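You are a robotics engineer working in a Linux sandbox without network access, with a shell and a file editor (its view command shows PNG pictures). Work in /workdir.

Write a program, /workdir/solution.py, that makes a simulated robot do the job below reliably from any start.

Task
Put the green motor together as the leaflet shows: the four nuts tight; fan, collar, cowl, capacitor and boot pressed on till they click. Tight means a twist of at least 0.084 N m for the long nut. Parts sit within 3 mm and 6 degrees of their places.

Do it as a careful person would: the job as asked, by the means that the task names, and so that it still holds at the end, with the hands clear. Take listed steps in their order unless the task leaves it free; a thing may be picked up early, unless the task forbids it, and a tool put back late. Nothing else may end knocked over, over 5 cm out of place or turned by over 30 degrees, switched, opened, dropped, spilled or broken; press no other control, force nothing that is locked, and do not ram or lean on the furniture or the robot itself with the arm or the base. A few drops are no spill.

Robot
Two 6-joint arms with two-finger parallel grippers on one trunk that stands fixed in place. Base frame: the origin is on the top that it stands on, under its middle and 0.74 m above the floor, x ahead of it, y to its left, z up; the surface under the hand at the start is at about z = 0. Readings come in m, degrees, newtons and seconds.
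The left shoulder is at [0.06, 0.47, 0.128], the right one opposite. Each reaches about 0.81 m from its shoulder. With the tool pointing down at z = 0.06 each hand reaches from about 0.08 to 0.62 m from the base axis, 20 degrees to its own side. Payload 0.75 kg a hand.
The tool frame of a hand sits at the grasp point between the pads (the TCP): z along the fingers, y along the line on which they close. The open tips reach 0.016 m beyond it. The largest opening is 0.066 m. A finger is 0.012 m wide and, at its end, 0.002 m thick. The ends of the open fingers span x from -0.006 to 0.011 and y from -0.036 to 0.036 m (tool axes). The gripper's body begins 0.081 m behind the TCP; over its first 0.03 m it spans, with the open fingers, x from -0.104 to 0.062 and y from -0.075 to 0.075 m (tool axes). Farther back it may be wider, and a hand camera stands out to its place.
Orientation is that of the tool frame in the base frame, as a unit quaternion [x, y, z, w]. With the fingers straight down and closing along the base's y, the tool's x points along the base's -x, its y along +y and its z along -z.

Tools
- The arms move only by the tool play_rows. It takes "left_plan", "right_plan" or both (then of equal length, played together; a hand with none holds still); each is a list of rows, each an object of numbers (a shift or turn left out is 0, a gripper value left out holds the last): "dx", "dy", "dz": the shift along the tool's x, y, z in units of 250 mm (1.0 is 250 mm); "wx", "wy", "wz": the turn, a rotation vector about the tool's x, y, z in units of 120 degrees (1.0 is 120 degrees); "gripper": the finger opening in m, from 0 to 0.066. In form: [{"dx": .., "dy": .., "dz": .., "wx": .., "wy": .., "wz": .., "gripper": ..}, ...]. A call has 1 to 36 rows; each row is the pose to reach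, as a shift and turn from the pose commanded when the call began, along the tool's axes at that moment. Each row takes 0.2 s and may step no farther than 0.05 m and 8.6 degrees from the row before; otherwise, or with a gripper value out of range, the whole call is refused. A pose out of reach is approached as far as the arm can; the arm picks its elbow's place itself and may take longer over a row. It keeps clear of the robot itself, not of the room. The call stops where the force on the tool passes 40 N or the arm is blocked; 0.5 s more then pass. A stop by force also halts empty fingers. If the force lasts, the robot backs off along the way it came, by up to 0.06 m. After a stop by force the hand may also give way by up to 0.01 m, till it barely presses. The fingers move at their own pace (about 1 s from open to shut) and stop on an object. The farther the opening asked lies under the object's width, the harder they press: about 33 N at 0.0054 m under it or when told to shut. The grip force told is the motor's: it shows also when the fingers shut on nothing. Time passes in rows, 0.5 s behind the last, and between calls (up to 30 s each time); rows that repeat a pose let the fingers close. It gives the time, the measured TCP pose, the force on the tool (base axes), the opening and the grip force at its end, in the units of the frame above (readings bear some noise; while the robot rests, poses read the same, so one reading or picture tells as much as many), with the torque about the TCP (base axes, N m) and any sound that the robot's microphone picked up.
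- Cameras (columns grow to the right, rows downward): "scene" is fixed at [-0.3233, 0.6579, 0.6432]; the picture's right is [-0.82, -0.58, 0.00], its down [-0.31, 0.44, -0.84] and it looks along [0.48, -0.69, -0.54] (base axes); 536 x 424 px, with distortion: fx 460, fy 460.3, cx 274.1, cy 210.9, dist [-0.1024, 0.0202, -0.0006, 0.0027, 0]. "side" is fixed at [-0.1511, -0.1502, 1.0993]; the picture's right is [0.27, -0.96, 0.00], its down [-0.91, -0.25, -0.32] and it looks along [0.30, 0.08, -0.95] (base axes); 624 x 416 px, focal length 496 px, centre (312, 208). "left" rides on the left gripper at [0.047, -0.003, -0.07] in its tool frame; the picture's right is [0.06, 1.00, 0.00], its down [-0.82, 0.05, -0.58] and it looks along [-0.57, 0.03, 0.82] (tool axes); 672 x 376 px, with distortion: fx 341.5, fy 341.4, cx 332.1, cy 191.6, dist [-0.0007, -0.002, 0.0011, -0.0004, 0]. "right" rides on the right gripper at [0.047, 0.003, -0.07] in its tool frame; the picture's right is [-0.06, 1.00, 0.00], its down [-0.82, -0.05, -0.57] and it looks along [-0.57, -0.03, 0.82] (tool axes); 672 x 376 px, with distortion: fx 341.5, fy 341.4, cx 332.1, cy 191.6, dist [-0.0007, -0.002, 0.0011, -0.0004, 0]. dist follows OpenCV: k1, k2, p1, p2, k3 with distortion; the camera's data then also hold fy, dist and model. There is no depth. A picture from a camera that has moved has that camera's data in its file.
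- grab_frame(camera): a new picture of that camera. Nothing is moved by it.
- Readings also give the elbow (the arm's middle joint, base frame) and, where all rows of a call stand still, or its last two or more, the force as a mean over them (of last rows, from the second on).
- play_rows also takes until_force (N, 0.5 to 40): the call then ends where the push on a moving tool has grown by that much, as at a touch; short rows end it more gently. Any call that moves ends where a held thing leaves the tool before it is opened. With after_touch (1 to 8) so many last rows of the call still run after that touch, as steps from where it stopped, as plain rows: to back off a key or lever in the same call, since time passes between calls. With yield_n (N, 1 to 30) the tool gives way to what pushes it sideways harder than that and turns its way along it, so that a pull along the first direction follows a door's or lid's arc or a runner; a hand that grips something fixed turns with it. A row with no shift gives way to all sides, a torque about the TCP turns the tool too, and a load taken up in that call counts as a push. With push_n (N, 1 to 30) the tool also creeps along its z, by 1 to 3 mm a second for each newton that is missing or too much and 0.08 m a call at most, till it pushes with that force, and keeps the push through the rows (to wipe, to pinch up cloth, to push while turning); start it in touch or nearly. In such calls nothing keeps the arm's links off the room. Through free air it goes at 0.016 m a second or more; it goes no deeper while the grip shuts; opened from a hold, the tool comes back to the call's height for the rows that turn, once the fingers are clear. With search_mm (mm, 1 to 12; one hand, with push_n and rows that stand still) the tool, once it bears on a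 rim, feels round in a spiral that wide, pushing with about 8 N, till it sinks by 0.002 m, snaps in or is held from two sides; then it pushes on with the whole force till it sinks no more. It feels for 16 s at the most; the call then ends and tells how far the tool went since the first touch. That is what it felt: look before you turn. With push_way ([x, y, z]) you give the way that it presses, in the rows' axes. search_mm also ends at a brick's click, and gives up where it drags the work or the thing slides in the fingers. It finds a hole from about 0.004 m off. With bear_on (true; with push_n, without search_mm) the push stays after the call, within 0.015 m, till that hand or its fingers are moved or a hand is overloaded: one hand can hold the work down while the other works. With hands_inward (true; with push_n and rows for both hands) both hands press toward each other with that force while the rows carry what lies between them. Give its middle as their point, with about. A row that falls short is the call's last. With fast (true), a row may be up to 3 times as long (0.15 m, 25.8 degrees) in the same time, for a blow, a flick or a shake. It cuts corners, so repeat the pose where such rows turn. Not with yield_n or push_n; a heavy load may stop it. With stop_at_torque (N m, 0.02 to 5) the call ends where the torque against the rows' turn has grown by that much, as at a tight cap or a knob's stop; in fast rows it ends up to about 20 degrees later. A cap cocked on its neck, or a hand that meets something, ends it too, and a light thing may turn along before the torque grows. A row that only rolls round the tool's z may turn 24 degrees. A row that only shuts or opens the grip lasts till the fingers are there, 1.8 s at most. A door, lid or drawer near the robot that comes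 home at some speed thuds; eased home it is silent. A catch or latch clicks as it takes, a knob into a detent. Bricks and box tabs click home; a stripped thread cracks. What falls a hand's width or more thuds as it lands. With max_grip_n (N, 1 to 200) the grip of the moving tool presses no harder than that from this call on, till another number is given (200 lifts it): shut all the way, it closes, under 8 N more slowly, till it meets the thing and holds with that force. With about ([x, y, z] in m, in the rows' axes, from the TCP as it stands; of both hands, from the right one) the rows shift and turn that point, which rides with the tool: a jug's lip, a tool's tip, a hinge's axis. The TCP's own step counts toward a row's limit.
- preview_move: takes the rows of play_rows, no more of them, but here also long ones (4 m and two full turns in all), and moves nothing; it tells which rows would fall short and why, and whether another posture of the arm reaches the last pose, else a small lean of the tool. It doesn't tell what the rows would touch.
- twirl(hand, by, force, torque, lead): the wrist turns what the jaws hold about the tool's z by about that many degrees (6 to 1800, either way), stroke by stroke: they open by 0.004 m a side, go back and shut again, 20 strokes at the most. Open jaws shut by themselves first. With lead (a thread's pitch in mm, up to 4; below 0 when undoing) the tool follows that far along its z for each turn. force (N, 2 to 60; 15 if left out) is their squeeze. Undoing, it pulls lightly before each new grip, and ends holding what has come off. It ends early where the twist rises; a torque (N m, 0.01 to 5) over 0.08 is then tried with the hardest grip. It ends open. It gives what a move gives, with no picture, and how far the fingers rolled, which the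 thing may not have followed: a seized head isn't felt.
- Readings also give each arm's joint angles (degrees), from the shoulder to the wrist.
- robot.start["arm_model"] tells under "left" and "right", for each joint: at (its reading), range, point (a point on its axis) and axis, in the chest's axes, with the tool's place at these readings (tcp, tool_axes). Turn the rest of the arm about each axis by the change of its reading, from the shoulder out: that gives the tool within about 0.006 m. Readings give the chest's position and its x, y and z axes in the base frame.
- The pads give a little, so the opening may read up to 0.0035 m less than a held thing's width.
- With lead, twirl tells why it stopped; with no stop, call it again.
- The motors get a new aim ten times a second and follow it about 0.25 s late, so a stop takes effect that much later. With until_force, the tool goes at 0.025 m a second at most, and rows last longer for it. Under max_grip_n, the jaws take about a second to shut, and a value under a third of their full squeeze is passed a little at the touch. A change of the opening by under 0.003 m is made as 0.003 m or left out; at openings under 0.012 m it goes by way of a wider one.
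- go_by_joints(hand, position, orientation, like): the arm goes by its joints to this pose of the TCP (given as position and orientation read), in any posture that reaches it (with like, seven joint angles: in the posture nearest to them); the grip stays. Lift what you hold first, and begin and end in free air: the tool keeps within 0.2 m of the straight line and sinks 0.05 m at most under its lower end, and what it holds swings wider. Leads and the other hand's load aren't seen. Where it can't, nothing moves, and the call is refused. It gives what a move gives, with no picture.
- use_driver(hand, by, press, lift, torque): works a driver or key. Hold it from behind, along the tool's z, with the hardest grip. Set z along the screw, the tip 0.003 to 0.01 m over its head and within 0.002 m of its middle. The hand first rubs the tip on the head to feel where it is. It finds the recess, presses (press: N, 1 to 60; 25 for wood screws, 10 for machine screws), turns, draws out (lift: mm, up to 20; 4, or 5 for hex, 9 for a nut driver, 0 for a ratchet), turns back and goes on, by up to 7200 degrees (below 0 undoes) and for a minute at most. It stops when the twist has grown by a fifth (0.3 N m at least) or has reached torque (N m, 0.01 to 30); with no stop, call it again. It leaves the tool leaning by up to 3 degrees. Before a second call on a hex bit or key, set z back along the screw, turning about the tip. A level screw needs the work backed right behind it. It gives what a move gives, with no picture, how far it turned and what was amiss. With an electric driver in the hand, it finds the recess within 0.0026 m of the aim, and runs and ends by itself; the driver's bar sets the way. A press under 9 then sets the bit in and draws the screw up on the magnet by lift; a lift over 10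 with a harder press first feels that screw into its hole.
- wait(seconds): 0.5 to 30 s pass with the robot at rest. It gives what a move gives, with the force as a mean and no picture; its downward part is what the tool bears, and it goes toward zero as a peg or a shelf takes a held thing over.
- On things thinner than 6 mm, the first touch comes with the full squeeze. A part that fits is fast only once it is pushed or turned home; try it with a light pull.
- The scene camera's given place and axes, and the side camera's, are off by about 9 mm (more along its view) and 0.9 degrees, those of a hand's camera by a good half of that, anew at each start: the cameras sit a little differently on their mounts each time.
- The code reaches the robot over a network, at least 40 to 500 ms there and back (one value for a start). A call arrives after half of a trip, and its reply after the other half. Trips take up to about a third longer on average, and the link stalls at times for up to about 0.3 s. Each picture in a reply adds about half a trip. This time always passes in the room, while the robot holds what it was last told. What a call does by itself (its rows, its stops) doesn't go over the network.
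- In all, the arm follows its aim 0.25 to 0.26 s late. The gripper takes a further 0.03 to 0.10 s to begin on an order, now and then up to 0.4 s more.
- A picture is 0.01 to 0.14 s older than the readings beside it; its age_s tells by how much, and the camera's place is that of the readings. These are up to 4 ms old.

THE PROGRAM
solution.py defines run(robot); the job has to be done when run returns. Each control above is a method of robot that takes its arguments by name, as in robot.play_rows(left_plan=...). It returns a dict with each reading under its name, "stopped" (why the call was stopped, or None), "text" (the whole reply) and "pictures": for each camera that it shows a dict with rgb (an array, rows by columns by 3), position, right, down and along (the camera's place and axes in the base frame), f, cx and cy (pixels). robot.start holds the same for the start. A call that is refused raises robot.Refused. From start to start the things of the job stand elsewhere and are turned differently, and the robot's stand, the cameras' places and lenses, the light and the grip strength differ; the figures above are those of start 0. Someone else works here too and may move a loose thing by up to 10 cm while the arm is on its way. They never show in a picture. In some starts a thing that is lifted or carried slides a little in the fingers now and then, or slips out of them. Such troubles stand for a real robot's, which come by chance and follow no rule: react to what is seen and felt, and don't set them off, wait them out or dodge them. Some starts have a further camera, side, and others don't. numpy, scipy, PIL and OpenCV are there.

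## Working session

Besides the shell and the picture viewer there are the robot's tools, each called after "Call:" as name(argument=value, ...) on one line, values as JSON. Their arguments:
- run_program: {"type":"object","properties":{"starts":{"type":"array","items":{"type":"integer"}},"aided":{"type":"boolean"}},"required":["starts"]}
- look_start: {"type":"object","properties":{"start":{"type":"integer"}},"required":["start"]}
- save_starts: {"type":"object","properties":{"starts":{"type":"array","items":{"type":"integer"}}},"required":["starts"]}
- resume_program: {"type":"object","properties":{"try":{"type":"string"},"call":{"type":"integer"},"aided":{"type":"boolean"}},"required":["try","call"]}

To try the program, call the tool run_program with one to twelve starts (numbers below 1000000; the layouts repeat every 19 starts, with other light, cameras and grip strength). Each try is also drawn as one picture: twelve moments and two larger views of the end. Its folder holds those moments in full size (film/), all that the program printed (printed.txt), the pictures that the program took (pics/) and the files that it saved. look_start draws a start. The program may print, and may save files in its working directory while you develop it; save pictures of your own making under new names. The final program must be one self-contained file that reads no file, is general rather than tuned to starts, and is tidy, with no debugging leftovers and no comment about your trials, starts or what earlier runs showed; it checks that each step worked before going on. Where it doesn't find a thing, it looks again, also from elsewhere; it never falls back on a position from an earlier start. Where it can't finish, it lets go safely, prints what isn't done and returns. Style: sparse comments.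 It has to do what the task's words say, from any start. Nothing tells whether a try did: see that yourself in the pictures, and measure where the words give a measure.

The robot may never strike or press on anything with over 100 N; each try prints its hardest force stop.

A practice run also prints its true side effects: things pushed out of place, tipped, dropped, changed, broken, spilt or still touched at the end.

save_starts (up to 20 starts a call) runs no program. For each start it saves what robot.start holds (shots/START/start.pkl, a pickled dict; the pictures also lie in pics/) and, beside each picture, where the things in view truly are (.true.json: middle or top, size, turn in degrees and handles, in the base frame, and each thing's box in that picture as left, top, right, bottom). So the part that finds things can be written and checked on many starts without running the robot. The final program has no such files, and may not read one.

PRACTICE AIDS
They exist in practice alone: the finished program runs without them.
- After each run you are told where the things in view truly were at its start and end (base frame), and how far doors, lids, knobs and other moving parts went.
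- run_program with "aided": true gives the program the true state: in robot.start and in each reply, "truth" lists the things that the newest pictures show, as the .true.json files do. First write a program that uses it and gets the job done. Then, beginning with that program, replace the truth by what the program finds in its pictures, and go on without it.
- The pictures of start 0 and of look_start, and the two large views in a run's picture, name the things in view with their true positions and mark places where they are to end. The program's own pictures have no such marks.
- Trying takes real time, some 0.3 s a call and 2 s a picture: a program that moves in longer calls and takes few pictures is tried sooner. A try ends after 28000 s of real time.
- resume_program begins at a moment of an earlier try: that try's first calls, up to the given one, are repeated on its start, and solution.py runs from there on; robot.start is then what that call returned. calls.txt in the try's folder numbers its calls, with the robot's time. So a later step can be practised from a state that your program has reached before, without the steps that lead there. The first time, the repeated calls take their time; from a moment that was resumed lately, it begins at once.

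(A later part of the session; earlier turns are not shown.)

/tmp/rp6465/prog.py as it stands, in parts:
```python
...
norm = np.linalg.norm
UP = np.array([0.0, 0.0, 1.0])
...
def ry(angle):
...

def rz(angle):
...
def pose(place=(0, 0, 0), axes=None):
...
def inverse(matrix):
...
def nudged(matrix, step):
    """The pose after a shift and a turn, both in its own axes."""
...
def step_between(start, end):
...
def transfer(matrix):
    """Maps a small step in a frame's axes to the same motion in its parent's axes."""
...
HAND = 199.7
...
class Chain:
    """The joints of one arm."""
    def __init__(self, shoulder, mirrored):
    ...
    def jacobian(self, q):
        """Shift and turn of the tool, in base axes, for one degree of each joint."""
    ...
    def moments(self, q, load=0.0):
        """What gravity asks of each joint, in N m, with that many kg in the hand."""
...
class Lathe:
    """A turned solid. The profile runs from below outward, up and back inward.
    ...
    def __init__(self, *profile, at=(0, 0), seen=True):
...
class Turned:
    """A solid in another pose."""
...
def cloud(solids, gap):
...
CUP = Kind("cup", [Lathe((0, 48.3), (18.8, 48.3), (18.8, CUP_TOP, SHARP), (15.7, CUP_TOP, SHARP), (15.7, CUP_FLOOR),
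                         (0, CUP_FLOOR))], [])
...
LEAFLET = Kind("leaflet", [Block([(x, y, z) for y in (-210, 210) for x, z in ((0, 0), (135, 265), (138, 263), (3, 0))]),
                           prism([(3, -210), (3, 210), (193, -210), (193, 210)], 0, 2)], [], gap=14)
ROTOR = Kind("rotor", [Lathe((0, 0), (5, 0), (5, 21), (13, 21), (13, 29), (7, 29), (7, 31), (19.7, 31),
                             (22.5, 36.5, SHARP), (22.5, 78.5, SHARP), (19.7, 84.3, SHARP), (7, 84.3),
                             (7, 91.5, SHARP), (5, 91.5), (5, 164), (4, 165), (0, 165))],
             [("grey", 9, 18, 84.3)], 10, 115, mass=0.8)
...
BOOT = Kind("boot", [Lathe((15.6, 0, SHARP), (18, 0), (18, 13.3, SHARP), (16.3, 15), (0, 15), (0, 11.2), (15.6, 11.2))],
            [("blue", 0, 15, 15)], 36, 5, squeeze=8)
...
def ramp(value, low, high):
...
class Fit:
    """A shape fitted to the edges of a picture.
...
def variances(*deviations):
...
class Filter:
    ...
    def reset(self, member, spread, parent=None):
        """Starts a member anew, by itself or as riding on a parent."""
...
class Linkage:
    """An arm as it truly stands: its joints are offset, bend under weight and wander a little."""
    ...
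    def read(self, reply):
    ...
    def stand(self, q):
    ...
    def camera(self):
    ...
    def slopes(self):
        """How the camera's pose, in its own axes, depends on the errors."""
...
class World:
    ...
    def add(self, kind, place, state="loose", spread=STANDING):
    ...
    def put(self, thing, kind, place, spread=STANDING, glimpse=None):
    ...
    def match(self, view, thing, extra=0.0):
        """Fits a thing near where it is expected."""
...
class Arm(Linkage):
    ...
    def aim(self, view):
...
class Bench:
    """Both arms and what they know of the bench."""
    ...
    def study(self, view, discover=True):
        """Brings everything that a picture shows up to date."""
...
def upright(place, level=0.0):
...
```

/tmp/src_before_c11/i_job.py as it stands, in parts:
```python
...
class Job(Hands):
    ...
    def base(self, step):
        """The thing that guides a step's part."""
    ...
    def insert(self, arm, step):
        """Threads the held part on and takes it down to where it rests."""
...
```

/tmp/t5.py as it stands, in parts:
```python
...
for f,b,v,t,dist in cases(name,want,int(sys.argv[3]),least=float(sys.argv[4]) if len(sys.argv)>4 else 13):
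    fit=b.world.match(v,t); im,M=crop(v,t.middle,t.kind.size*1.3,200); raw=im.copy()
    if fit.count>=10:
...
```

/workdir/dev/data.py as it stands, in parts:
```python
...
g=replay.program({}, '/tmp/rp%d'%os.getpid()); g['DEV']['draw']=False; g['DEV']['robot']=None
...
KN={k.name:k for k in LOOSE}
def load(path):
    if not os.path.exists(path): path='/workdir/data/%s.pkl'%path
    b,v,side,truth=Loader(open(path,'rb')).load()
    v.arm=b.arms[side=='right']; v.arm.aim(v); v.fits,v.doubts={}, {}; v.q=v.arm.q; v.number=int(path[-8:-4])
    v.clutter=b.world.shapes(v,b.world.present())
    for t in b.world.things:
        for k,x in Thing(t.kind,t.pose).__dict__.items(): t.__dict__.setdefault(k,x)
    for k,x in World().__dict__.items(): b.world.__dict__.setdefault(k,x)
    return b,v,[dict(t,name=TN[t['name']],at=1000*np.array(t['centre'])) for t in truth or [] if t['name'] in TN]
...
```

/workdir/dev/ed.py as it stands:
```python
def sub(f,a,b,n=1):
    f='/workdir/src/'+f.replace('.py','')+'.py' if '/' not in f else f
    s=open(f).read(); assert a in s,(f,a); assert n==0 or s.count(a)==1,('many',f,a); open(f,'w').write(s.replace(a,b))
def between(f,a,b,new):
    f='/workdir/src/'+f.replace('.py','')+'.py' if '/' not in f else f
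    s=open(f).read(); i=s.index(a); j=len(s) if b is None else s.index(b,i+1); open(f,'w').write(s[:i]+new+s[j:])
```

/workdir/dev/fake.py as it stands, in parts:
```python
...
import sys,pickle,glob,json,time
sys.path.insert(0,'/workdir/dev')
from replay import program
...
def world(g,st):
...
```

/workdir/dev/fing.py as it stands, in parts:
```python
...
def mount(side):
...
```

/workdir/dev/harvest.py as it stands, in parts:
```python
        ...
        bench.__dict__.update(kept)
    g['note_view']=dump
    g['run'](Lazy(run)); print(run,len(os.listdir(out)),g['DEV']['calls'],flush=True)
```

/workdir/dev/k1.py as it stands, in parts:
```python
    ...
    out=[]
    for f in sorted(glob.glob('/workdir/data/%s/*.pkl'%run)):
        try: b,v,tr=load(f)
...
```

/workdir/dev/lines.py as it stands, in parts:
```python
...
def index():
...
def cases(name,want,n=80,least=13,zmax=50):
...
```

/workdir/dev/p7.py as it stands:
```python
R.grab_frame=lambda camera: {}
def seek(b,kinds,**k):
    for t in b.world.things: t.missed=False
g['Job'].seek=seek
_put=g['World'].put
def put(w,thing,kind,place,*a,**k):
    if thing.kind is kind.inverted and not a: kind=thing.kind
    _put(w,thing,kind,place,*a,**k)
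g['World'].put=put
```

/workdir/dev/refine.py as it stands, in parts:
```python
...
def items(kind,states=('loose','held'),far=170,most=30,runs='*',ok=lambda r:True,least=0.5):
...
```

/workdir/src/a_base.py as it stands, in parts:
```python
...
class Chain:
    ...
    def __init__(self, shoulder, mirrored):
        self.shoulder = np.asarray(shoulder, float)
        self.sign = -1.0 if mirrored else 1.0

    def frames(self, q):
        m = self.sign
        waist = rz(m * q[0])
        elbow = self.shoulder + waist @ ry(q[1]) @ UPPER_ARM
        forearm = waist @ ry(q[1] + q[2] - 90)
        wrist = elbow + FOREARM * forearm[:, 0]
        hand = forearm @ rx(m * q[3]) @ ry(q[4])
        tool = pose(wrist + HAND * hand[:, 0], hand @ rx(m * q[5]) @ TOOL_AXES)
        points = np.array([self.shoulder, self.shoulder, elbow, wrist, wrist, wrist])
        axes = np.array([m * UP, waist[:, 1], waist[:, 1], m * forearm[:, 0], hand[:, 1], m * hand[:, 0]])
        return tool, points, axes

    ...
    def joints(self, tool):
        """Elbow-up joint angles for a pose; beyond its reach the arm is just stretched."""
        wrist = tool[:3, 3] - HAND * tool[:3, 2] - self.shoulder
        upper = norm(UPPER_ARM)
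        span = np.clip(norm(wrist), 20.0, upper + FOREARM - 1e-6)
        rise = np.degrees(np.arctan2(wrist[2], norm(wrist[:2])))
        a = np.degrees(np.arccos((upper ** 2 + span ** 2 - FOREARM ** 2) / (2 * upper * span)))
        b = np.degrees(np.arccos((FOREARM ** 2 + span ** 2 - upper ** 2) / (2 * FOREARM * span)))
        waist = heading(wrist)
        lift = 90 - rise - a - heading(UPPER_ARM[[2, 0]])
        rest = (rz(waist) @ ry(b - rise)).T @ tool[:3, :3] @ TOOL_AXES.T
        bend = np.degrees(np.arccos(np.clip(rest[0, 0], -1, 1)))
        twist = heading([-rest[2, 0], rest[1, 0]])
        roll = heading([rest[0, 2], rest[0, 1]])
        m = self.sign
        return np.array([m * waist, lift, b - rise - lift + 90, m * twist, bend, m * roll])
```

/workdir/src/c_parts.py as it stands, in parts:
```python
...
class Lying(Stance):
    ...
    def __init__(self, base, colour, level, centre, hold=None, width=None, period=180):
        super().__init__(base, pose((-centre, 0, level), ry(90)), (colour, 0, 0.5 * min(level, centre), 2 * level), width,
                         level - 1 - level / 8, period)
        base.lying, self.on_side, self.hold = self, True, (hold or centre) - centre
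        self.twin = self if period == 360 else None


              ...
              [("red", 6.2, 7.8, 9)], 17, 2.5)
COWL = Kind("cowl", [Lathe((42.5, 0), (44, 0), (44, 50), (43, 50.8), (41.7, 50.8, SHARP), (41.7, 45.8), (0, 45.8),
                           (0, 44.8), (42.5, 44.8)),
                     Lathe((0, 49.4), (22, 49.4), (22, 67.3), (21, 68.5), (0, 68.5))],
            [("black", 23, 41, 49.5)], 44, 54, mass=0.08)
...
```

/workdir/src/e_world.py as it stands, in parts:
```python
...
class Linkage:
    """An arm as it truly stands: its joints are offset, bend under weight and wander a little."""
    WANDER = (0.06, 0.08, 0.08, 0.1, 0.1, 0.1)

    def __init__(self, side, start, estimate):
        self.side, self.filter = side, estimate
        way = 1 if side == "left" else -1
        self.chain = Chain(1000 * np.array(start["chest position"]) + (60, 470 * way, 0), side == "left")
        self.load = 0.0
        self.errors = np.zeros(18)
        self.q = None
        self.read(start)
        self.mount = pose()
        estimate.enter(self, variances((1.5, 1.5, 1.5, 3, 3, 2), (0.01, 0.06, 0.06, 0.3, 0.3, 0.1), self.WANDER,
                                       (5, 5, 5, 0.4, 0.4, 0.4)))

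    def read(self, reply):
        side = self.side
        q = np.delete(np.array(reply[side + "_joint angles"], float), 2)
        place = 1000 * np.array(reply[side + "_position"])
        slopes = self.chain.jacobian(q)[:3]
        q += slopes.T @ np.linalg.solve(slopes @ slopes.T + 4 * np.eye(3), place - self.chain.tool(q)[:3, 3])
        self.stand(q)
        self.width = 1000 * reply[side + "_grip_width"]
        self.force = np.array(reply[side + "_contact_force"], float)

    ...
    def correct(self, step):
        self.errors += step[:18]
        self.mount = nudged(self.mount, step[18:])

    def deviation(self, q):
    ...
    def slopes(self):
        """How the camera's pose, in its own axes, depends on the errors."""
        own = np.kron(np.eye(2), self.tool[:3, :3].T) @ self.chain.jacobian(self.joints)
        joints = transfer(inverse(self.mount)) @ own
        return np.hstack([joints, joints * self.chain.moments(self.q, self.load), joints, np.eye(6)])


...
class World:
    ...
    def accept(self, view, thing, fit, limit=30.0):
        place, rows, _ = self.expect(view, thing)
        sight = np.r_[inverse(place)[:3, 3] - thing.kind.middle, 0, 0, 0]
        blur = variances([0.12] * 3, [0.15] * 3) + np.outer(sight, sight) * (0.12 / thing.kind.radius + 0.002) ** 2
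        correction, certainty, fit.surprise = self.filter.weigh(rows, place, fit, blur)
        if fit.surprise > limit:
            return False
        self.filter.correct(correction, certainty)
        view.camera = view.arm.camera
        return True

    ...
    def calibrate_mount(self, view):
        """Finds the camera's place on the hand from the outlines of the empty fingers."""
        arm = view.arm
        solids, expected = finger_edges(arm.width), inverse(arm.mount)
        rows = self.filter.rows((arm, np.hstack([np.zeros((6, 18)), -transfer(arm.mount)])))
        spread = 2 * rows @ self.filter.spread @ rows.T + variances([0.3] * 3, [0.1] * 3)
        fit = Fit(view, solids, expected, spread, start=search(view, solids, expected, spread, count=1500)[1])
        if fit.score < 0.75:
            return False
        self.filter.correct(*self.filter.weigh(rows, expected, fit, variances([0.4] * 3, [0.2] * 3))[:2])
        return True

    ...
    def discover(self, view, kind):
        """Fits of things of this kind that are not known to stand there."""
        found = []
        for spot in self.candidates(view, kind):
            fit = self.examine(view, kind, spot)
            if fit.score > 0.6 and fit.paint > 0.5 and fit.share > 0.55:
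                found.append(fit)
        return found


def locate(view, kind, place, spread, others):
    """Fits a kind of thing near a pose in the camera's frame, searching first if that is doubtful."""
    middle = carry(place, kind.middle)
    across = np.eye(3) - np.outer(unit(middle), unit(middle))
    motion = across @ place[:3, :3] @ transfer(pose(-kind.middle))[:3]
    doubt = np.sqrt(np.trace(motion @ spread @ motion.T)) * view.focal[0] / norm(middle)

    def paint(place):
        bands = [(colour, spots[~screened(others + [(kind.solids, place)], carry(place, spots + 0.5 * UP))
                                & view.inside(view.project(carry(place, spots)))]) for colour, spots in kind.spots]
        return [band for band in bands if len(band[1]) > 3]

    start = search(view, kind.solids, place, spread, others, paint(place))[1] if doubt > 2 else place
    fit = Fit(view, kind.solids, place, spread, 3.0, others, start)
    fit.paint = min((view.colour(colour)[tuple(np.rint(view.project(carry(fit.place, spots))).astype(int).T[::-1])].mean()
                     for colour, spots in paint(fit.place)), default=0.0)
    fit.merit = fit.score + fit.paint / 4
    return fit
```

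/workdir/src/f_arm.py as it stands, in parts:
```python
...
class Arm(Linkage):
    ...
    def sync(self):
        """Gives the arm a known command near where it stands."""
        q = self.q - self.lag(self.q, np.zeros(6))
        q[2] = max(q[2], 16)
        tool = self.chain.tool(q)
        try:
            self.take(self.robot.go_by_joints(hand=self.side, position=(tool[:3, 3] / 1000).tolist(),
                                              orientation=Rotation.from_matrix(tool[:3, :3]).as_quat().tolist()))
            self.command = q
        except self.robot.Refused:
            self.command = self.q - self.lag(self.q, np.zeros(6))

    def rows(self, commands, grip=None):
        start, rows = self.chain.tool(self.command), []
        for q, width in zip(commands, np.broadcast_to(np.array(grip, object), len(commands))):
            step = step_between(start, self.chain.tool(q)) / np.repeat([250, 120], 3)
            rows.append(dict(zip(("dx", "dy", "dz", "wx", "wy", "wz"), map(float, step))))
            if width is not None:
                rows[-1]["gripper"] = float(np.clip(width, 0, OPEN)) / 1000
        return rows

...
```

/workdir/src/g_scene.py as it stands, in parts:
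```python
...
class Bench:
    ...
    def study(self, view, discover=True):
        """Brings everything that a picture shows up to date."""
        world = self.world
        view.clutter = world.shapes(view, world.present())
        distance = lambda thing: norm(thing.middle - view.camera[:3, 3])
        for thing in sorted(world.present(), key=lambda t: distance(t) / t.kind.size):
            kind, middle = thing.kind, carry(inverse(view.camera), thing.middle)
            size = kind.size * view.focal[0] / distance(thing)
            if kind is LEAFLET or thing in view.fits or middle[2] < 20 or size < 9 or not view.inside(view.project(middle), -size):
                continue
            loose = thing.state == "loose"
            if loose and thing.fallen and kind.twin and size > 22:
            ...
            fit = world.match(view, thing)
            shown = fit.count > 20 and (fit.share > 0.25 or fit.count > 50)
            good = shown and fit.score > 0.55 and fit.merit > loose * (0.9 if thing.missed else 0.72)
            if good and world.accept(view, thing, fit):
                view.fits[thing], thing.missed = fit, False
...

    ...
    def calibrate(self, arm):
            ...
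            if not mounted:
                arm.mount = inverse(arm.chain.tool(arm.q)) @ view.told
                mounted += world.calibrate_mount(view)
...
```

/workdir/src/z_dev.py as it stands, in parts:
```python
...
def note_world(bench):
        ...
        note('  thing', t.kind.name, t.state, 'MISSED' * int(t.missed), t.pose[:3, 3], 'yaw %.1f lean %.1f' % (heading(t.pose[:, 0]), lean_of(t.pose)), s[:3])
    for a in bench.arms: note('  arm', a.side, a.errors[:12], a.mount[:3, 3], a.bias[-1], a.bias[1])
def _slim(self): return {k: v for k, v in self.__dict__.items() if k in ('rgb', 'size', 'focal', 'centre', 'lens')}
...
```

```bash
cd /workdir; export OMP_NUM_THREADS=1 OPENBLAS_NUM_THREADS=1; python - <<'E'
import sys; sys.path.insert(0,'/workdir/dev')
from ed import *
sub('a_base','''        self.shoulder = np.asarray(shoulder, float)
        self.sign = -1.0 if mirrored else 1.0

    def frames(self, q):
        m = self.sign
        waist = rz(m * q[0])
''','''        self.base = pose(shoulder)
        self.sign = -1.0 if mirrored else 1.0

    @property
    def shoulder(self):
        return self.base[:3, 3]

    def frames(self, q):
        m = self.sign
        waist = self.base[:3, :3] @ rz(m * q[0])
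''')
sub('a_base','np.array([m * UP, waist[:, 1],','np.array([m * waist[:, 2], waist[:, 1],')
sub('a_base','''        wrist = tool[:3, 3] - HAND * tool[:3, 2] - self.shoulder
''','''        tool = inverse(self.base) @ tool
        wrist = tool[:3, 3] - HAND * tool[:3, 2]
''')
sub('e_world','''    """An arm as it truly stands: its joints are offset, bend under weight and wander a little."""
    WANDER = (0.06, 0.08, 0.08, 0.1, 0.1, 0.1)
''','''    """An arm as it truly stands: its base and joints are offset, and the joints bend under weight and wander."""
    WANDER = (0.035, 0.045, 0.045, 0.06, 0.06, 0.06)
''')
sub('e_world','''        self.chain = Chain(1000 * np.array(start["chest position"]) + (60, 470 * way, 0), side == "left")
''','''        self.chain = Chain(1000 * np.array(start["chest position"]) + (60, 470 * way, 0), side == "left")
        self.nominal = copy.copy(self.chain)
''')
sub('e_world','''(0.01, 0.06, 0.06, 0.3, 0.3, 0.1), self.WANDER,
                                       (5, 5, 5, 0.4, 0.4, 0.4)))''','''(0.01, 0.04, 0.06, 0.25, 0.2, 0.1), self.WANDER,
                                       (5, 5, 5, 0.4, 0.4, 0.4), (5, 2, 0.8, 0.15, 0.4, 0.01)))''')
sub('e_world','''        slopes = self.chain.jacobian(q)[:3]
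        q += slopes.T @ np.linalg.solve(slopes @ slopes.T + 4 * np.eye(3), place - self.chain.tool(q)[:3, 3])''','''        slopes = self.nominal.jacobian(q)[:3]
        q += slopes.T @ np.linalg.solve(slopes @ slopes.T + 4 * np.eye(3), place - self.nominal.tool(q)[:3, 3])''')
sub('e_world','''        self.mount = nudged(self.mount, step[18:])
''','''        self.mount = nudged(self.mount, step[18:24])
        self.chain.base = nudged(self.chain.base, step[24:])
''')
sub('e_world','''        return np.hstack([joints, joints * self.chain.moments(self.q, self.load), joints, np.eye(6)])''','''        base = transfer(inverse(self.camera) @ self.chain.base)
        return np.hstack([joints, joints * self.chain.moments(self.q, self.load), joints, np.eye(6), base])''')
sub('e_world','np.hstack([np.zeros((6, 18)), -transfer(arm.mount)])','np.pad(-transfer(arm.mount), ((0, 0), (18, 6)))')
sub('f_arm','''        q[2] = max(q[2], 16)
        tool = self.chain.tool(q)''','''        q[2] = max(q[2], 16)
        tool = self.nominal.tool(q)''')
sub('f_arm','start, rows = self.chain.tool(self.command), []','start, rows = self.nominal.tool(self.command), []')
sub('f_arm','step_between(start, self.chain.tool(q))','step_between(start, self.nominal.tool(q))')
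sub('g_scene','inverse(arm.chain.tool(arm.q)) @ view.told','inverse(arm.nominal.tool(arm.q)) @ view.told')
sub('z_dev',"a.errors[:12], a.mount[:3, 3],","a.errors[:12], a.mount[:3, 3], step_between(a.nominal.base, a.chain.base),")
# cowl
sub('c_parts','''(41.7, 45.8), (0, 45.8),
                           (0, 44.8), (42.5, 44.8)),
                     Lathe((0, 49.4), (22, 49.4), (22, 67.3), (21, 68.5), (0, 68.5))],''','''(41.7, 45.8),
                           (22, 45.8), (22, 67.3), (21, 68.5), (0, 68.5), (0, 44.8), (42.5, 44.8))],''')
E
grep -n "chain" src/*.py | grep -v "chain.joints\|chain.sign\|itertools" | cut -c1-150; grep -n "chain\|Chain" dev/fake.py dev/p7.py | head -20; sed -n '/def screw/,/def tighten/p' src/i_job.py | head -16
```

```text
src/e_world.py:88:        self.chain = Chain(1000 * np.array(start["chest position"]) + (60, 470 * way, 0), side == "left")
src/e_world.py:89:        self.nominal = copy.copy(self.chain)
src/e_world.py:118:        self.chain.base = nudged(self.chain.base, step[24:])
src/e_world.py:121:        return self.errors[:6] + self.errors[6:12] * self.chain.moments(q, self.load) + self.errors[12:]
src/e_world.py:129:        return self.chain.tool(self.joints)
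src/e_world.py:137:        own = np.kron(np.eye(2), self.tool[:3, :3].T) @ self.chain.jacobian(self.joints)
src/e_world.py:139:        base = transfer(inverse(self.camera) @ self.chain.base)
src/e_world.py:140:        return np.hstack([joints, joints * self.chain.moments(self.q, self.load), joints, np.eye(6), base])
src/f_arm.py:46:        moments = self.chain.moments(q, self.load)
src/f_arm.py:126:        slopes = self.chain.jacobian(self.joints)
src/f_arm.py:179:        place, shoulder = tool[:3, 3] * [1, 1, 0], self.chain.shoulder * [1, 1, 0]
src/f_arm.py:219:        tools = [self.chain.tool(q) for q in path]
src/f_arm.py:273:                tool = arm.chain.tool(path[i])
src/f_arm.py:288:            home, rise = (arm.chain.shoulder - start[:3, 3]) * [1, 1, 0], max(level - start[2, 3], 0)
src/f_arm.py:300:            tools = [arm.chain.tool(q) for q in across]
src/g_scene.py:27:        return heading(point[:2] - arm.chain.shoulder[:2])
src/g_scene.py:32:        return pose(arm.chain.shoulder * [1, 1, 0] + around(radius, yaw, level), pointing(yaw + roll, tilt))
src/g_scene.py:253:            view.camera = view.arm.chain.tool(view.q + view.arm.deviation(view.q)) @ view.arm.mount
src/z_dev.py:29:    for a in bench.arms: note('  arm', a.side, a.errors[:12], a.mount[:3, 3], step_between(a.nominal.base, a.chain.base), a.bias[-1], 
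dev/fake.py:20:        s.ch={n:g['Chain'](1000*np.array(s.start['chest position'])+(60,470*w,0),n=='left') for n,w in (('left',1),('right',-1))}
dev/fake.py:68:            a.follow(a.paced(np.linspace(a.joints,a.chain.joints(b.station(a,35,230,280)),30)),66)
    def screw(self, arm, step):
        """Runs a nut down its stud stroke by stroke and draws it tight."""
        checkpoint(self, "screw")  # dev
        foot = lambda: self.level(arm.tool @ arm.grip)
        start, level = arm.command[5], foot()
        for stroke in range(26):
            free = arm.send(arm.rolls(STROKE), stop_at_torque=0.06)
            note("stroke", stroke, free, foot(), arm.width, arm.reply[arm.side + "_torque"][2], arm.force)  # dev
            if not free and self.tighten(arm):
                step.tight = True
                return
            level = max(level - STROKE / 360, step.home)
            back = [arm.command] + arm.rolls((start - arm.command[5]) * arm.chain.sign)
            rest = back[-1].copy()
            if stroke == 0 or not free:
                rest[:5] = (arm.q - arm.lag(arm.q, 0.5 * np.eye(6)[1]))[:5]
```

```bash
cd /workdir; export OMP_NUM_THREADS=1 OPENBLAS_NUM_THREADS=1; python - <<'E'
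import sys; sys.path.insert(0,'/workdir/dev')
from ed import *
sub('c_parts','''(41.7, 45.8),
                           (22, 45.8), (22, 67.3), (21, 68.5), (0, 68.5), (0, 44.8), (42.5, 44.8))],''','''(41.7, 49.2),
                           (22, 49.2), (22, 67.3), (21, 68.5), (0, 68.5), (0, 48), (42.5, 48))],''')
sub('/workdir/dev/data.py','''    v.arm=b.arms[side=='right'];''','''    upgrade(b)
    v.arm=b.arms[side=='right'];''')
sub('/workdir/dev/data.py','def load(path):','''def upgrade(b):
    for a in b.arms:
        if 'base' not in a.chain.__dict__:
            a.chain.base=pose(a.chain.__dict__['shoulder']); a.nominal=copy.copy(a.chain); F=a.filter; k=a.span.stop
            F.spread=np.insert(np.insert(F.spread,[k]*6,0,0),[k]*6,0,1)
            for m in F.members:
                if m.span.start>=k: m.span=slice(m.span.start+6,m.span.stop+6)
            a.span=slice(a.span.start,k+6)
def load(path):''')
E
cat > dev/obs.py <<'E'
"""obs.py old|new RUN...: runs a fresh filter over the harvested views"""
import sys; sys.path.insert(0,'/workdir/dev')
from data import *
mode=sys.argv[1]
if mode=='old': Linkage.WANDER=(0.06,0.08,0.08,0.1,0.1,0.1)
elif mode!='new': Linkage.WANDER=tuple(float(mode)*np.array(Linkage.WANDER))
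g['note_view']=g['note']=lambda *a:0
for run in sys.argv[2:]:
    start=pickle.load(open('/workdir/runs/%s/rec000.pkl'%run,'rb'))
    class R: pass
    R.start=start; B=Bench(R); W=B.world; W.things=[]; T={}; S=[]; seen=set(); old={}
    if mode=='old':
        for a in B.arms: W.filter.spread[a.span.stop-6:a.span.stop]=0
    for f in sorted(glob.glob('/workdir/data/%s/*.pkl'%run)):
        b,v,tr=load(f); a=B.arms[v.arm.side=='right']; o=v.arm
        if a.side not in seen:
            seen.add(a.side); a.mount=o.mount; i=np.arange(a.span.start+18,a.span.start+24); W.filter.spread[i,i]=np.array([.4,.4,.4,.2,.2,.2])**2; a.errors[:12]=o.errors[:12]
        a.stand(o.q); a.load,a.width,a.held,a.seen=o.load,o.width,o.held,o.seen; v.arm=a; a.aim(v)
        for i,t in enumerate(b.world.things):
            if t.kind is LEAFLET or t.kind is CUP: continue
            here=t.state in('loose','fixed') and not t.missed
            if i not in T: T[i]=W.add(t.kind,t.pose,'lost')
            if not here: T[i].state='lost'
            elif T[i].state=='lost' or T[i].missed or T[i].kind is not t.kind or norm(old[i]-t.middle)>7:
                place=upright(v.camera@inverse(o.camera)@t.pose,round(t.pose[2,3]/2)*2 if t.kind is not ROTOR else 8)
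                W.put(T[i],t.kind,place); T[i].state=t.state; T[i].fallen=False
                if t is b.housing: W.filter.reset(T[i],variances(30,30,.1,.05,.05,10)); B.housing=T[i]
            old[i]=t.middle
        v.tried=[]; B.study(v,False)
        S+=[(v.number,t.kind.name[-5:],round(fit.surprise)) for t,fit in v.tried if hasattr(fit,'surprise')]
    s=np.array([x[2] for x in S]); print(run,len(s),'mean',s.clip(0,30).mean().round(1),'>12',(s>12).sum(),'>30',[x for x in S if x[2]>30][:8],[step_between(a.nominal.base,a.chain.base)[[0,1,4]].round(1) for a in B.arms],flush=True)
E
(timeout 570 python dev/obs.py old 023_start40 023_start38 021_start15 021_start18 021_start21 > /tmp/o1.txt 2>&1 &); timeout 570 python dev/obs.py new 023_start40 023_start38 021_start15 021_start18 021_start21 | cut -c1-330; sleep 8; cut -c1-330 /tmp/o1.txt
```

```text
023_start40 124 mean 2.7 >12 5 >30 [(135, 'inger', 38)] [array([-2.1,  1.9,  0.1]), array([0. , 0.6, 0.3])]
023_start38 161 mean 2.9 >12 7 >30 [(75, 'cowl', 39)] [array([-1.2,  2.3, -0.2]), array([-6.5, -2.4,  0.4])]
021_start15 419 mean 1.8 >12 9 >30 [(55, 'nut', 66), (705, ' seal', 33), (721, 'inger', 32)] [array([-3.7, -1.5,  0.3]), array([ 0.2, -1. , -0.1])]
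021_start18 356 mean 1.8 >12 7 >30 [] [array([-6.1,  1.8,  0.6]), array([-0. , -2.6, -0.2])]
021_start21 356 mean 1.8 >12 8 >30 [(190, 'fan', 119), (332, 'nut', 44)] [array([ 2.3,  2.2, -0. ]), array([-0.4,  0.4,  0.3])]
023_start40 122 mean 3.2 >12 9 >30 [(34, 'fan', 43), (98, 'rotor', 31)] [array([0., 0., 0.]), array([0., 0., 0.])]
023_start38 160 mean 3.3 >12 8 >30 [(38, 'fan', 32), (75, 'cowl', 40)] [array([0., 0., 0.]), array([0., 0., 0.])]
021_start15 416 mean 1.7 >12 8 >30 [(55, 'nut', 49), (735, 'nut', 49), (778, 'inger', 69)] [array([0., 0., 0.]), array([0., 0., 0.])]
021_start18 354 mean 2.0 >12 5 >30 [] [array([0., 0., 0.]), array([0., 0., 0.])]
```

```bash
cd /workdir; cut -c1-330 /tmp/o1.txt; grep -n "WANDER = " src/e_world.py; grep -n -A3 '^COWL' src/c_parts.py; pgrep -af "dev/"
```

```text
023_start40 122 mean 3.2 >12 9 >30 [(34, 'fan', 43), (98, 'rotor', 31)] [array([0., 0., 0.]), array([0., 0., 0.])]
023_start38 160 mean 3.3 >12 8 >30 [(38, 'fan', 32), (75, 'cowl', 40)] [array([0., 0., 0.]), array([0., 0., 0.])]
021_start15 416 mean 1.7 >12 8 >30 [(55, 'nut', 49), (735, 'nut', 49), (778, 'inger', 69)] [array([0., 0., 0.]), array([0., 0., 0.])]
021_start18 354 mean 2.0 >12 5 >30 [] [array([0., 0., 0.]), array([0., 0., 0.])]
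021_start21 339 mean 1.9 >12 8 >30 [(190, 'fan', 87), (339, 'nut', 43)] [array([0., 0., 0.]), array([0., 0., 0.])]
83:    WANDER = (0.035, 0.045, 0.045, 0.06, 0.06, 0.06)
159:COWL = Kind("cowl", [Lathe((42.5, 0), (44, 0), (44, 50), (43, 50.8), (41.7, 50.8, SHARP), (41.7, 49.2),
160-                           (22, 49.2), (22, 67.3), (21, 68.5), (0, 68.5), (0, 48), (42.5, 48))],
161-            [("black", 23, 41, 49.5)], 44, 54, mass=0.08)
162-CAPACITOR = Kind("capacitor", [Lathe((0, 0), (3.2, 0, SHARP), (8.2, 0, SHARP), (10.6, 0, SHARP), (13.3, 0), (15, 1.7, SHARP),
1296 bash /dev/fd/3
6525 bash /dev/fd/3
6526 bash /dev/fd/3
```

```bash
cd /workdir; export OMP_NUM_THREADS=1 OPENBLAS_NUM_THREADS=1; python - <<'E'
import sys; sys.path.insert(0,'/workdir/dev')
from ed import *
sub('e_world','''    fit.merit = fit.score + fit.paint / 4
''','''    fit.support = fit.score + 0.12 * ramp(fit.count, 90, 200)
    fit.merit = fit.support + fit.paint / 4
''')
sub('e_world','if fit.score > 0.6 and fit.paint > 0.5 and fit.share > 0.55:','if fit.support > 0.6 and fit.paint > 0.5 and fit.share > 0.55:')
sub('g_scene','''            good = shown and fit.score > 0.55 and fit.merit > loose * (0.9 if thing.missed else 0.72)
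''','''            good = shown and (fit.support > 0.55 and fit.merit > (0.9 if thing.missed else 0.72) if loose else fit.score > 0.55)
''')
sub('c_parts','''        super().__init__(base, pose((-centre, 0, level), ry(90)), (colour, 0, 0.5 * min(level, centre), 2 * level), width,
                         level - 1 - level / 8, period)
''','''        paint = (colour, 0, centre, 1.5 * level) if level > 40 else (colour, 0, 0.5 * min(level, centre), 2 * level)
        super().__init__(base, pose((-centre, 0, level), ry(90)), paint, width, level - 1 - level / 8, period)
        if level > 40:
            self.spots = [(colour, self.cloud[::15])]
''')
E
timeout 250 python dev/lines.py cowl 0 100 | grep "^02\|side" | cut -c1-170; timeout 200 python dev/lines.py cowl 90 100 | grep "^02";  timeout 100 python dev/lines.py cowl 180 100 | grep "^02"
```

```text
(22, 'side') 1420 0.58
(42, 'side') 41 0.76
(43, 'side') 41 0.88
(44, 'side') 2330 0.9
020_start13 025:0.87/1.0
020_start17 019:0.89/1.0 021:0.92/1.0 023:0.86/1.0 025:0.90/1.0 034:0.87/1.0 046:0.78/1.0
020_start24 019:0.73/1.0 025:0.73/1.0
020_start25 025:0.87/1.0
021_start13 025:0.89/1.0 043:0.86/1.0 045:0.86/1.0 051:0.88/1.0 127:0.81/0.5 137:0.89/0.7 281:0.25/1.0 488:0.83/1.0 490:0.84/1.0 492:0.79/1.0
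021_start15 019:0.86/1.0 021:0.81/1.0 025:0.84/1.0 302:0.79/1.0 305:0.80/1.0 310:0.80/1.0 320:0.78/1.0 775:0.86/1.0
021_start16 019:0.83/1.0 025:0.79/1.0 051:0.81/1.0
021_start17 019:0.89/1.0 021:0.92/1.0 025:0.88/1.0 028:0.83/1.0 116:0.74/1.0 139:0.85/0.9 172:0.91/1.0
021_start18 019:0.84/1.0 021:0.79/1.0 025:0.84/1.0 032:0.79/1.0
021_start19 019:0.86/1.0 025:0.88/1.0 053:0.83/1.0 484:0.79/1.0 140:0.83/1.0
021_start20 019:0.86/1.0 025:0.81/1.0 054:0.73/1.0 060:0.82/1.0 112:0.85/1.0 304:0.87/1.0 330:0.73/1.0 554:0.70/0.9 556:0.66/0.9 558:0.56/0.9 569:0.66/1.0 571:0.65/0.9 57
021_start21 019:0.81/1.0 021:0.86/1.0 025:0.84/1.0 190:0.84/1.0 297:0.81/1.0
021_start22 019:0.86/1.0 025:0.85/1.0 056:0.79/1.0 103:0.79/1.0
021_start23 019:0.88/1.0 021:0.89/1.0 025:0.89/1.0 030:0.85/1.0 032:0.90/1.0
023_start38 019:0.83/1.0 021:0.84/1.0 025:0.84/1.0 034:0.80/1.0 045:0.72/0.9 047:0.75/0.9 049:0.74/0.9
023_start39 019:0.83/1.0 025:0.83/1.0 028:0.75/1.0 035:0.86/0.3 037:0.87/0.0 039:0.87/0.0 240:0.87/0.6 242:0.80/0.6 244:0.94/0.0 554:0.81/0.4
023_start40 019:0.78/1.0 021:0.85/1.0 025:0.83/1.0 038:0.78/1.0 040:0.85/0.9 042:0.83/0.9 044:0.82/0.9
023_start41 019:0.85/1.0 025:0.82/1.0 069:0.67/1.0 071:0.61/1.0 073:0.72/0.9 076:0.61/1.0 078:0.59/1.0 080:0.56/1.0 082:0.60/1.0 084:0.49/1.0
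023_start42 019:0.86/1.0 025:0.85/1.0 034:0.76/1.0 128:0.75/0.9 131:0.70/1.0 133:0.77/1.0 136:0.76/1.0 138:0.81/1.0 140:0.76/1.0 151:0.78/1.0
023_start43 019:0.74/1.0 025:0.77/1.0 030:0.79/1.0 033:0.81/1.0 035:0.72/1.0 039:0.73/1.0
023_start38 065:0.72/0.7 071:0.83/0.9 142:0.84/0.8 145:0.85/0.7 147:0.80/0.8 150:0.85/0.7
023_start40 055:0.83/1.0 059:0.90/1.0 061:0.87/0.9
023_start43 051:0.77/1.0 064:0.89/0.9 066:0.86/0.9 068:0.82/0.6 070:0.90/0.9 072:0.89/0.9 074:0.88/0.9 076:0.83/0.7 078:0.88/0.8 080:0.91/0.9 082:0.86/1.0 084:0.88/0.7 087:0.73/1.0 089:0.89/0.7 091:0.85/0.8 094:0.70/1.0 099:0.75/1.0 104:0.73/1.0 166:0.75/0.0 173:0.76/0.4
021_start13 511:0.81/1.0
023_start40 076:0.84/1.0 080:0.83/1.0 082:0.88/1.0 084:0.89/1.0 086:0.84/1.0 088:0.81/1.0 090:0.80/1.0
023_start38 093:0.76/1.0 098:0.82/1.0 100:0.84/1.0 102:0.90/1.0 106:0.91/1.0
```

```bash
cd /workdir; export OMP_NUM_THREADS=1 OPENBLAS_NUM_THREADS=1; sed -i 's/t.kind.size\*1.3,200/t.kind.size*1.15,200/' /tmp/t5.py; timeout 200 python /tmp/t5.py boot 180 15 10; cp v/a.png v/b1.png;  timeout 200 python /tmp/t5.py boot 90 15 10; cp v/a.png v/b2.png; timeout 200 python /tmp/t5.py boot 0 10 22; python - <<'E'
import cv2,numpy as np
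cv2.imwrite('/workdir/v/a.png',np.vstack([cv2.imread('/workdir/v/%s.png'%n)[:600] for n in ('b1','b2')]+[cv2.imread('/workdir/v/a.png')[:400]]))
E
```

```text
21
20
11
```

View /workdir/v/a.png

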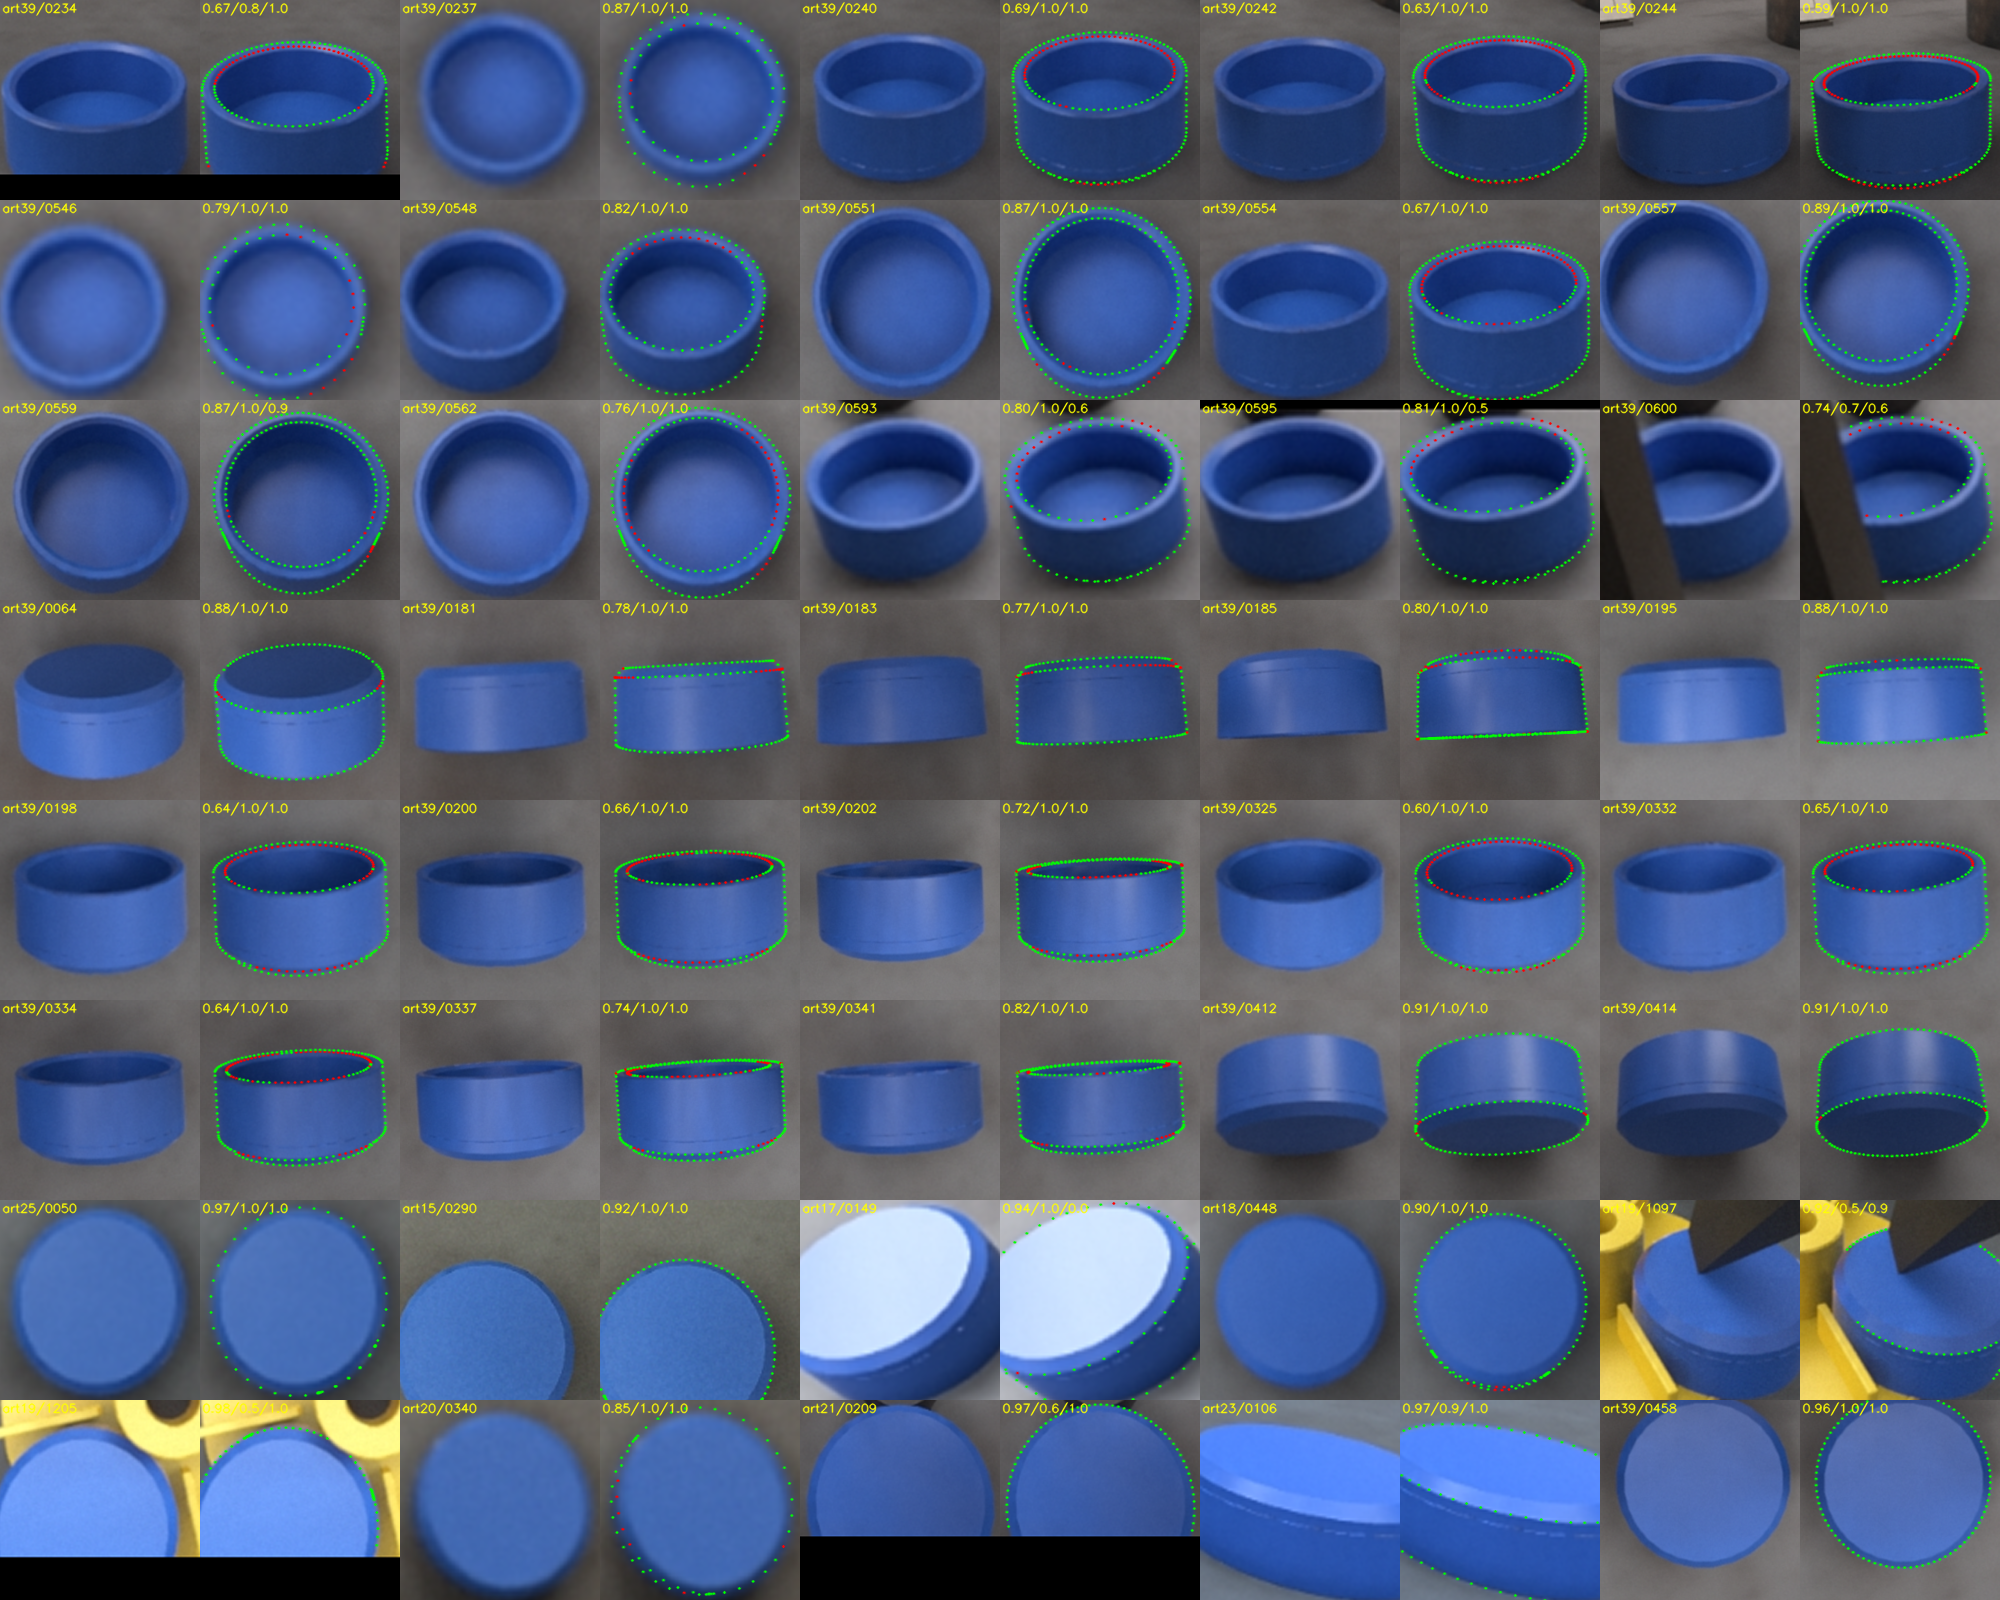

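```bash
cd /workdir; export OMP_NUM_THREADS=1 OPENBLAS_NUM_THREADS=1; cat > /tmp/t12.py <<'E'
import sys; sys.path.insert(0,'/workdir/dev')
from lines import *
C=[]
for want,n in ((180,12),(90,10),(0,8)):
    for f,b,v,t,dist in cases('boot',want,n,least=18):
        fit=b.world.match(v,t)
        if fit.score>0.55 and fit.share>0.7: C.append((want,v,fit.place,t.kind.turned,fit.others))
print(len(C))
def prof(p,flags):
    ri,ci,co,R,cr,cz,fl=p; S=lambda k:(1,)*flags[k]
    return Lathe((ri+ci,0)+S(0),(R-co,0)+S(1),(R,co+.01)+S(2),(R,15-cz)+S(3),(R-cr,15)+S(4),(0,15),(0,fl),(ri,fl)+S(5),(ri,ci+.01)+S(6))
def score(p,flags,per=False):
    L=prof(p,flags); out=collections.defaultdict(list)
    for want,v,place,turned,others in C:
        out[want].append(Fit(v,[Turned(L,turned)],place,variances(.6,.6,.3,.5,.5,1),2.0,others).score)
    return {k:round(np.mean(x),3) for k,x in out.items()} if per else np.mean([np.mean(x) for x in out.values()])
p=np.array([15.2,.6,.3,18,1.7,1.7,11.2]); flags=[0,0,0,1,0,1,1]; best=score(p,flags)
for step in (.4,.2):
    for j in range(7):
        for s in (step,-step):
            while True:
                q=p.copy(); q[j]+=s
                if q[j]<0: break
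                c=score(q,flags)
                if c>best+.001: p,best=q,c
                else: break
    print(p,score(p,flags,True),flush=True)
for k in range(7):
    F=list(flags); F[k]^=1; print('flag',k,F[k],score(p,F,True))
E
timeout 570 python /tmp/t12.py
```

```text
34
[15.6  1.   0.3 18.   2.1  1.7 11.2] {180: np.float64(0.851), 90: np.float64(0.83), 0: np.float64(0.892)}
[15.4  1.   0.3 17.8  2.1  1.7 11.2] {180: np.float64(0.852), 90: np.float64(0.837), 0: np.float64(0.897)}
flag 0 1 {180: np.float64(0.758), 90: np.float64(0.824), 0: np.float64(0.897)}
flag 1 1 {180: np.float64(0.811), 90: np.float64(0.816), 0: np.float64(0.897)}
flag 2 1 {180: np.float64(0.85), 90: np.float64(0.803), 0: np.float64(0.897)}
flag 3 0 {180: np.float64(0.852), 90: np.float64(0.892), 0: np.float64(0.914)}
flag 4 1 {180: np.float64(0.852), 90: np.float64(0.802), 0: np.float64(0.706)}
flag 5 0 {180: np.float64(0.873), 90: np.float64(0.846), 0: np.float64(0.897)}
flag 6 0 {180: np.float64(0.861), 90: np.float64(0.842), 0: np.float64(0.897)}
```

```bash
cd /workdir; export OMP_NUM_THREADS=1 OPENBLAS_NUM_THREADS=1; python - <<'E'
s=open('/tmp/t12.py').read(); s=s[:s.index('p=np.array([15.2')].replace('(180,12),(90,10),(0,8)','(180,21),(90,20),(0,30)')
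s+='''
def ev(p,flags):
    L=prof(p,flags); out=collections.defaultdict(list); sc=collections.defaultdict(list)
    for want,v,place,turned,others in C:
        other={0:BOOT.inverted.turned,180:pose(),90:pose(axes=rz(180))@turned}[want]
        F=[Fit(v,[Turned(L,T)],place,variances(1,1,.3,.5,.5,2),3.0,others) for T in (turned,other)]
        n,s=np.array([(f.count,f.score) for f in F]).T; out[want].append(n*(s-.5)@(1,-1)/n.max()); sc[want].append(s[0])
    return ' | '.join('%d s%.2f ev %.2f min %.2f neg %d'%(k,np.mean(sc[k]),np.mean(x),min(x),(np.array(x)<-0.02).sum()) for k,x in out.items())
for cr in (1.3,1.5,1.7,1.9): print(cr,score(np.array([15.4,1,.3,17.9,cr,1.7,11.2]),[0,0,0,0,1,1,1],True))
for cr,flags in ((2,[0,0,0,1,0,1,1]),(2,[0,0,0,0,0,1,1]),(2,[0,0,0,0,0,1,0]),(1.6,[0,0,0,0,1,1,1]),(1.6,[0,0,0,0,1,1,0]),(1.6,[0,0,0,0,1,0,1]),(1.6,[0,0,0,1,1,1,1])): print(cr,flags,ev(np.array([15.4,1,.3,17.9,cr,1.7,11.2]),flags),flush=True)
'''
open('/tmp/t13.py','w').write(s)
E
timeout 570 python /tmp/t13.py
```

```text
56
1.3 {180: np.float64(0.834), 90: np.float64(0.764), 0: np.float64(0.772)}
1.5 {180: np.float64(0.837), 90: np.float64(0.81), 0: np.float64(0.778)}
1.7 {180: np.float64(0.843), 90: np.float64(0.847), 0: np.float64(0.825)}
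1.9 {180: np.float64(0.847), 90: np.float64(0.841), 0: np.float64(0.824)}
2 [0, 0, 0, 1, 0, 1, 1] 180 s0.84 ev 0.16 min -0.08 neg 1 | 90 s0.83 ev 0.28 min 0.13 neg 0 | 0 s0.92 ev 0.22 min 0.11 neg 0
2 [0, 0, 0, 0, 0, 1, 1] 180 s0.84 ev 0.17 min -0.01 neg 0 | 90 s0.89 ev 0.23 min 0.06 neg 0 | 0 s0.95 ev 0.17 min 0.07 neg 0
2 [0, 0, 0, 0, 0, 1, 0] 180 s0.86 ev 0.15 min 0.07 neg 0 | 90 s0.90 ev 0.20 min 0.04 neg 0 | 0 s0.95 ev 0.09 min -0.07 neg 1
1.6 [0, 0, 0, 0, 1, 1, 1] 180 s0.84 ev 0.17 min 0.02 neg 0 | 90 s0.84 ev 0.26 min 0.05 neg 0 | 0 s0.80 ev 0.20 min -0.04 neg 1
1.6 [0, 0, 0, 0, 1, 1, 0] 180 s0.85 ev 0.14 min -0.04 neg 1 | 90 s0.85 ev 0.25 min 0.08 neg 0 | 0 s0.80 ev 0.12 min -0.08 neg 1
1.6 [0, 0, 0, 0, 1, 0, 1] 180 s0.86 ev 0.15 min -0.08 neg 1 | 90 s0.84 ev 0.26 min 0.05 neg 0 | 0 s0.80 ev 0.14 min -0.18 neg 2
1.6 [0, 0, 0, 1, 1, 1, 1] 180 s0.84 ev 0.14 min -0.11 neg 1 | 90 s0.77 ev 0.30 min 0.12 neg 0 | 0 s0.75 ev 0.19 min -0.04 neg 1
```

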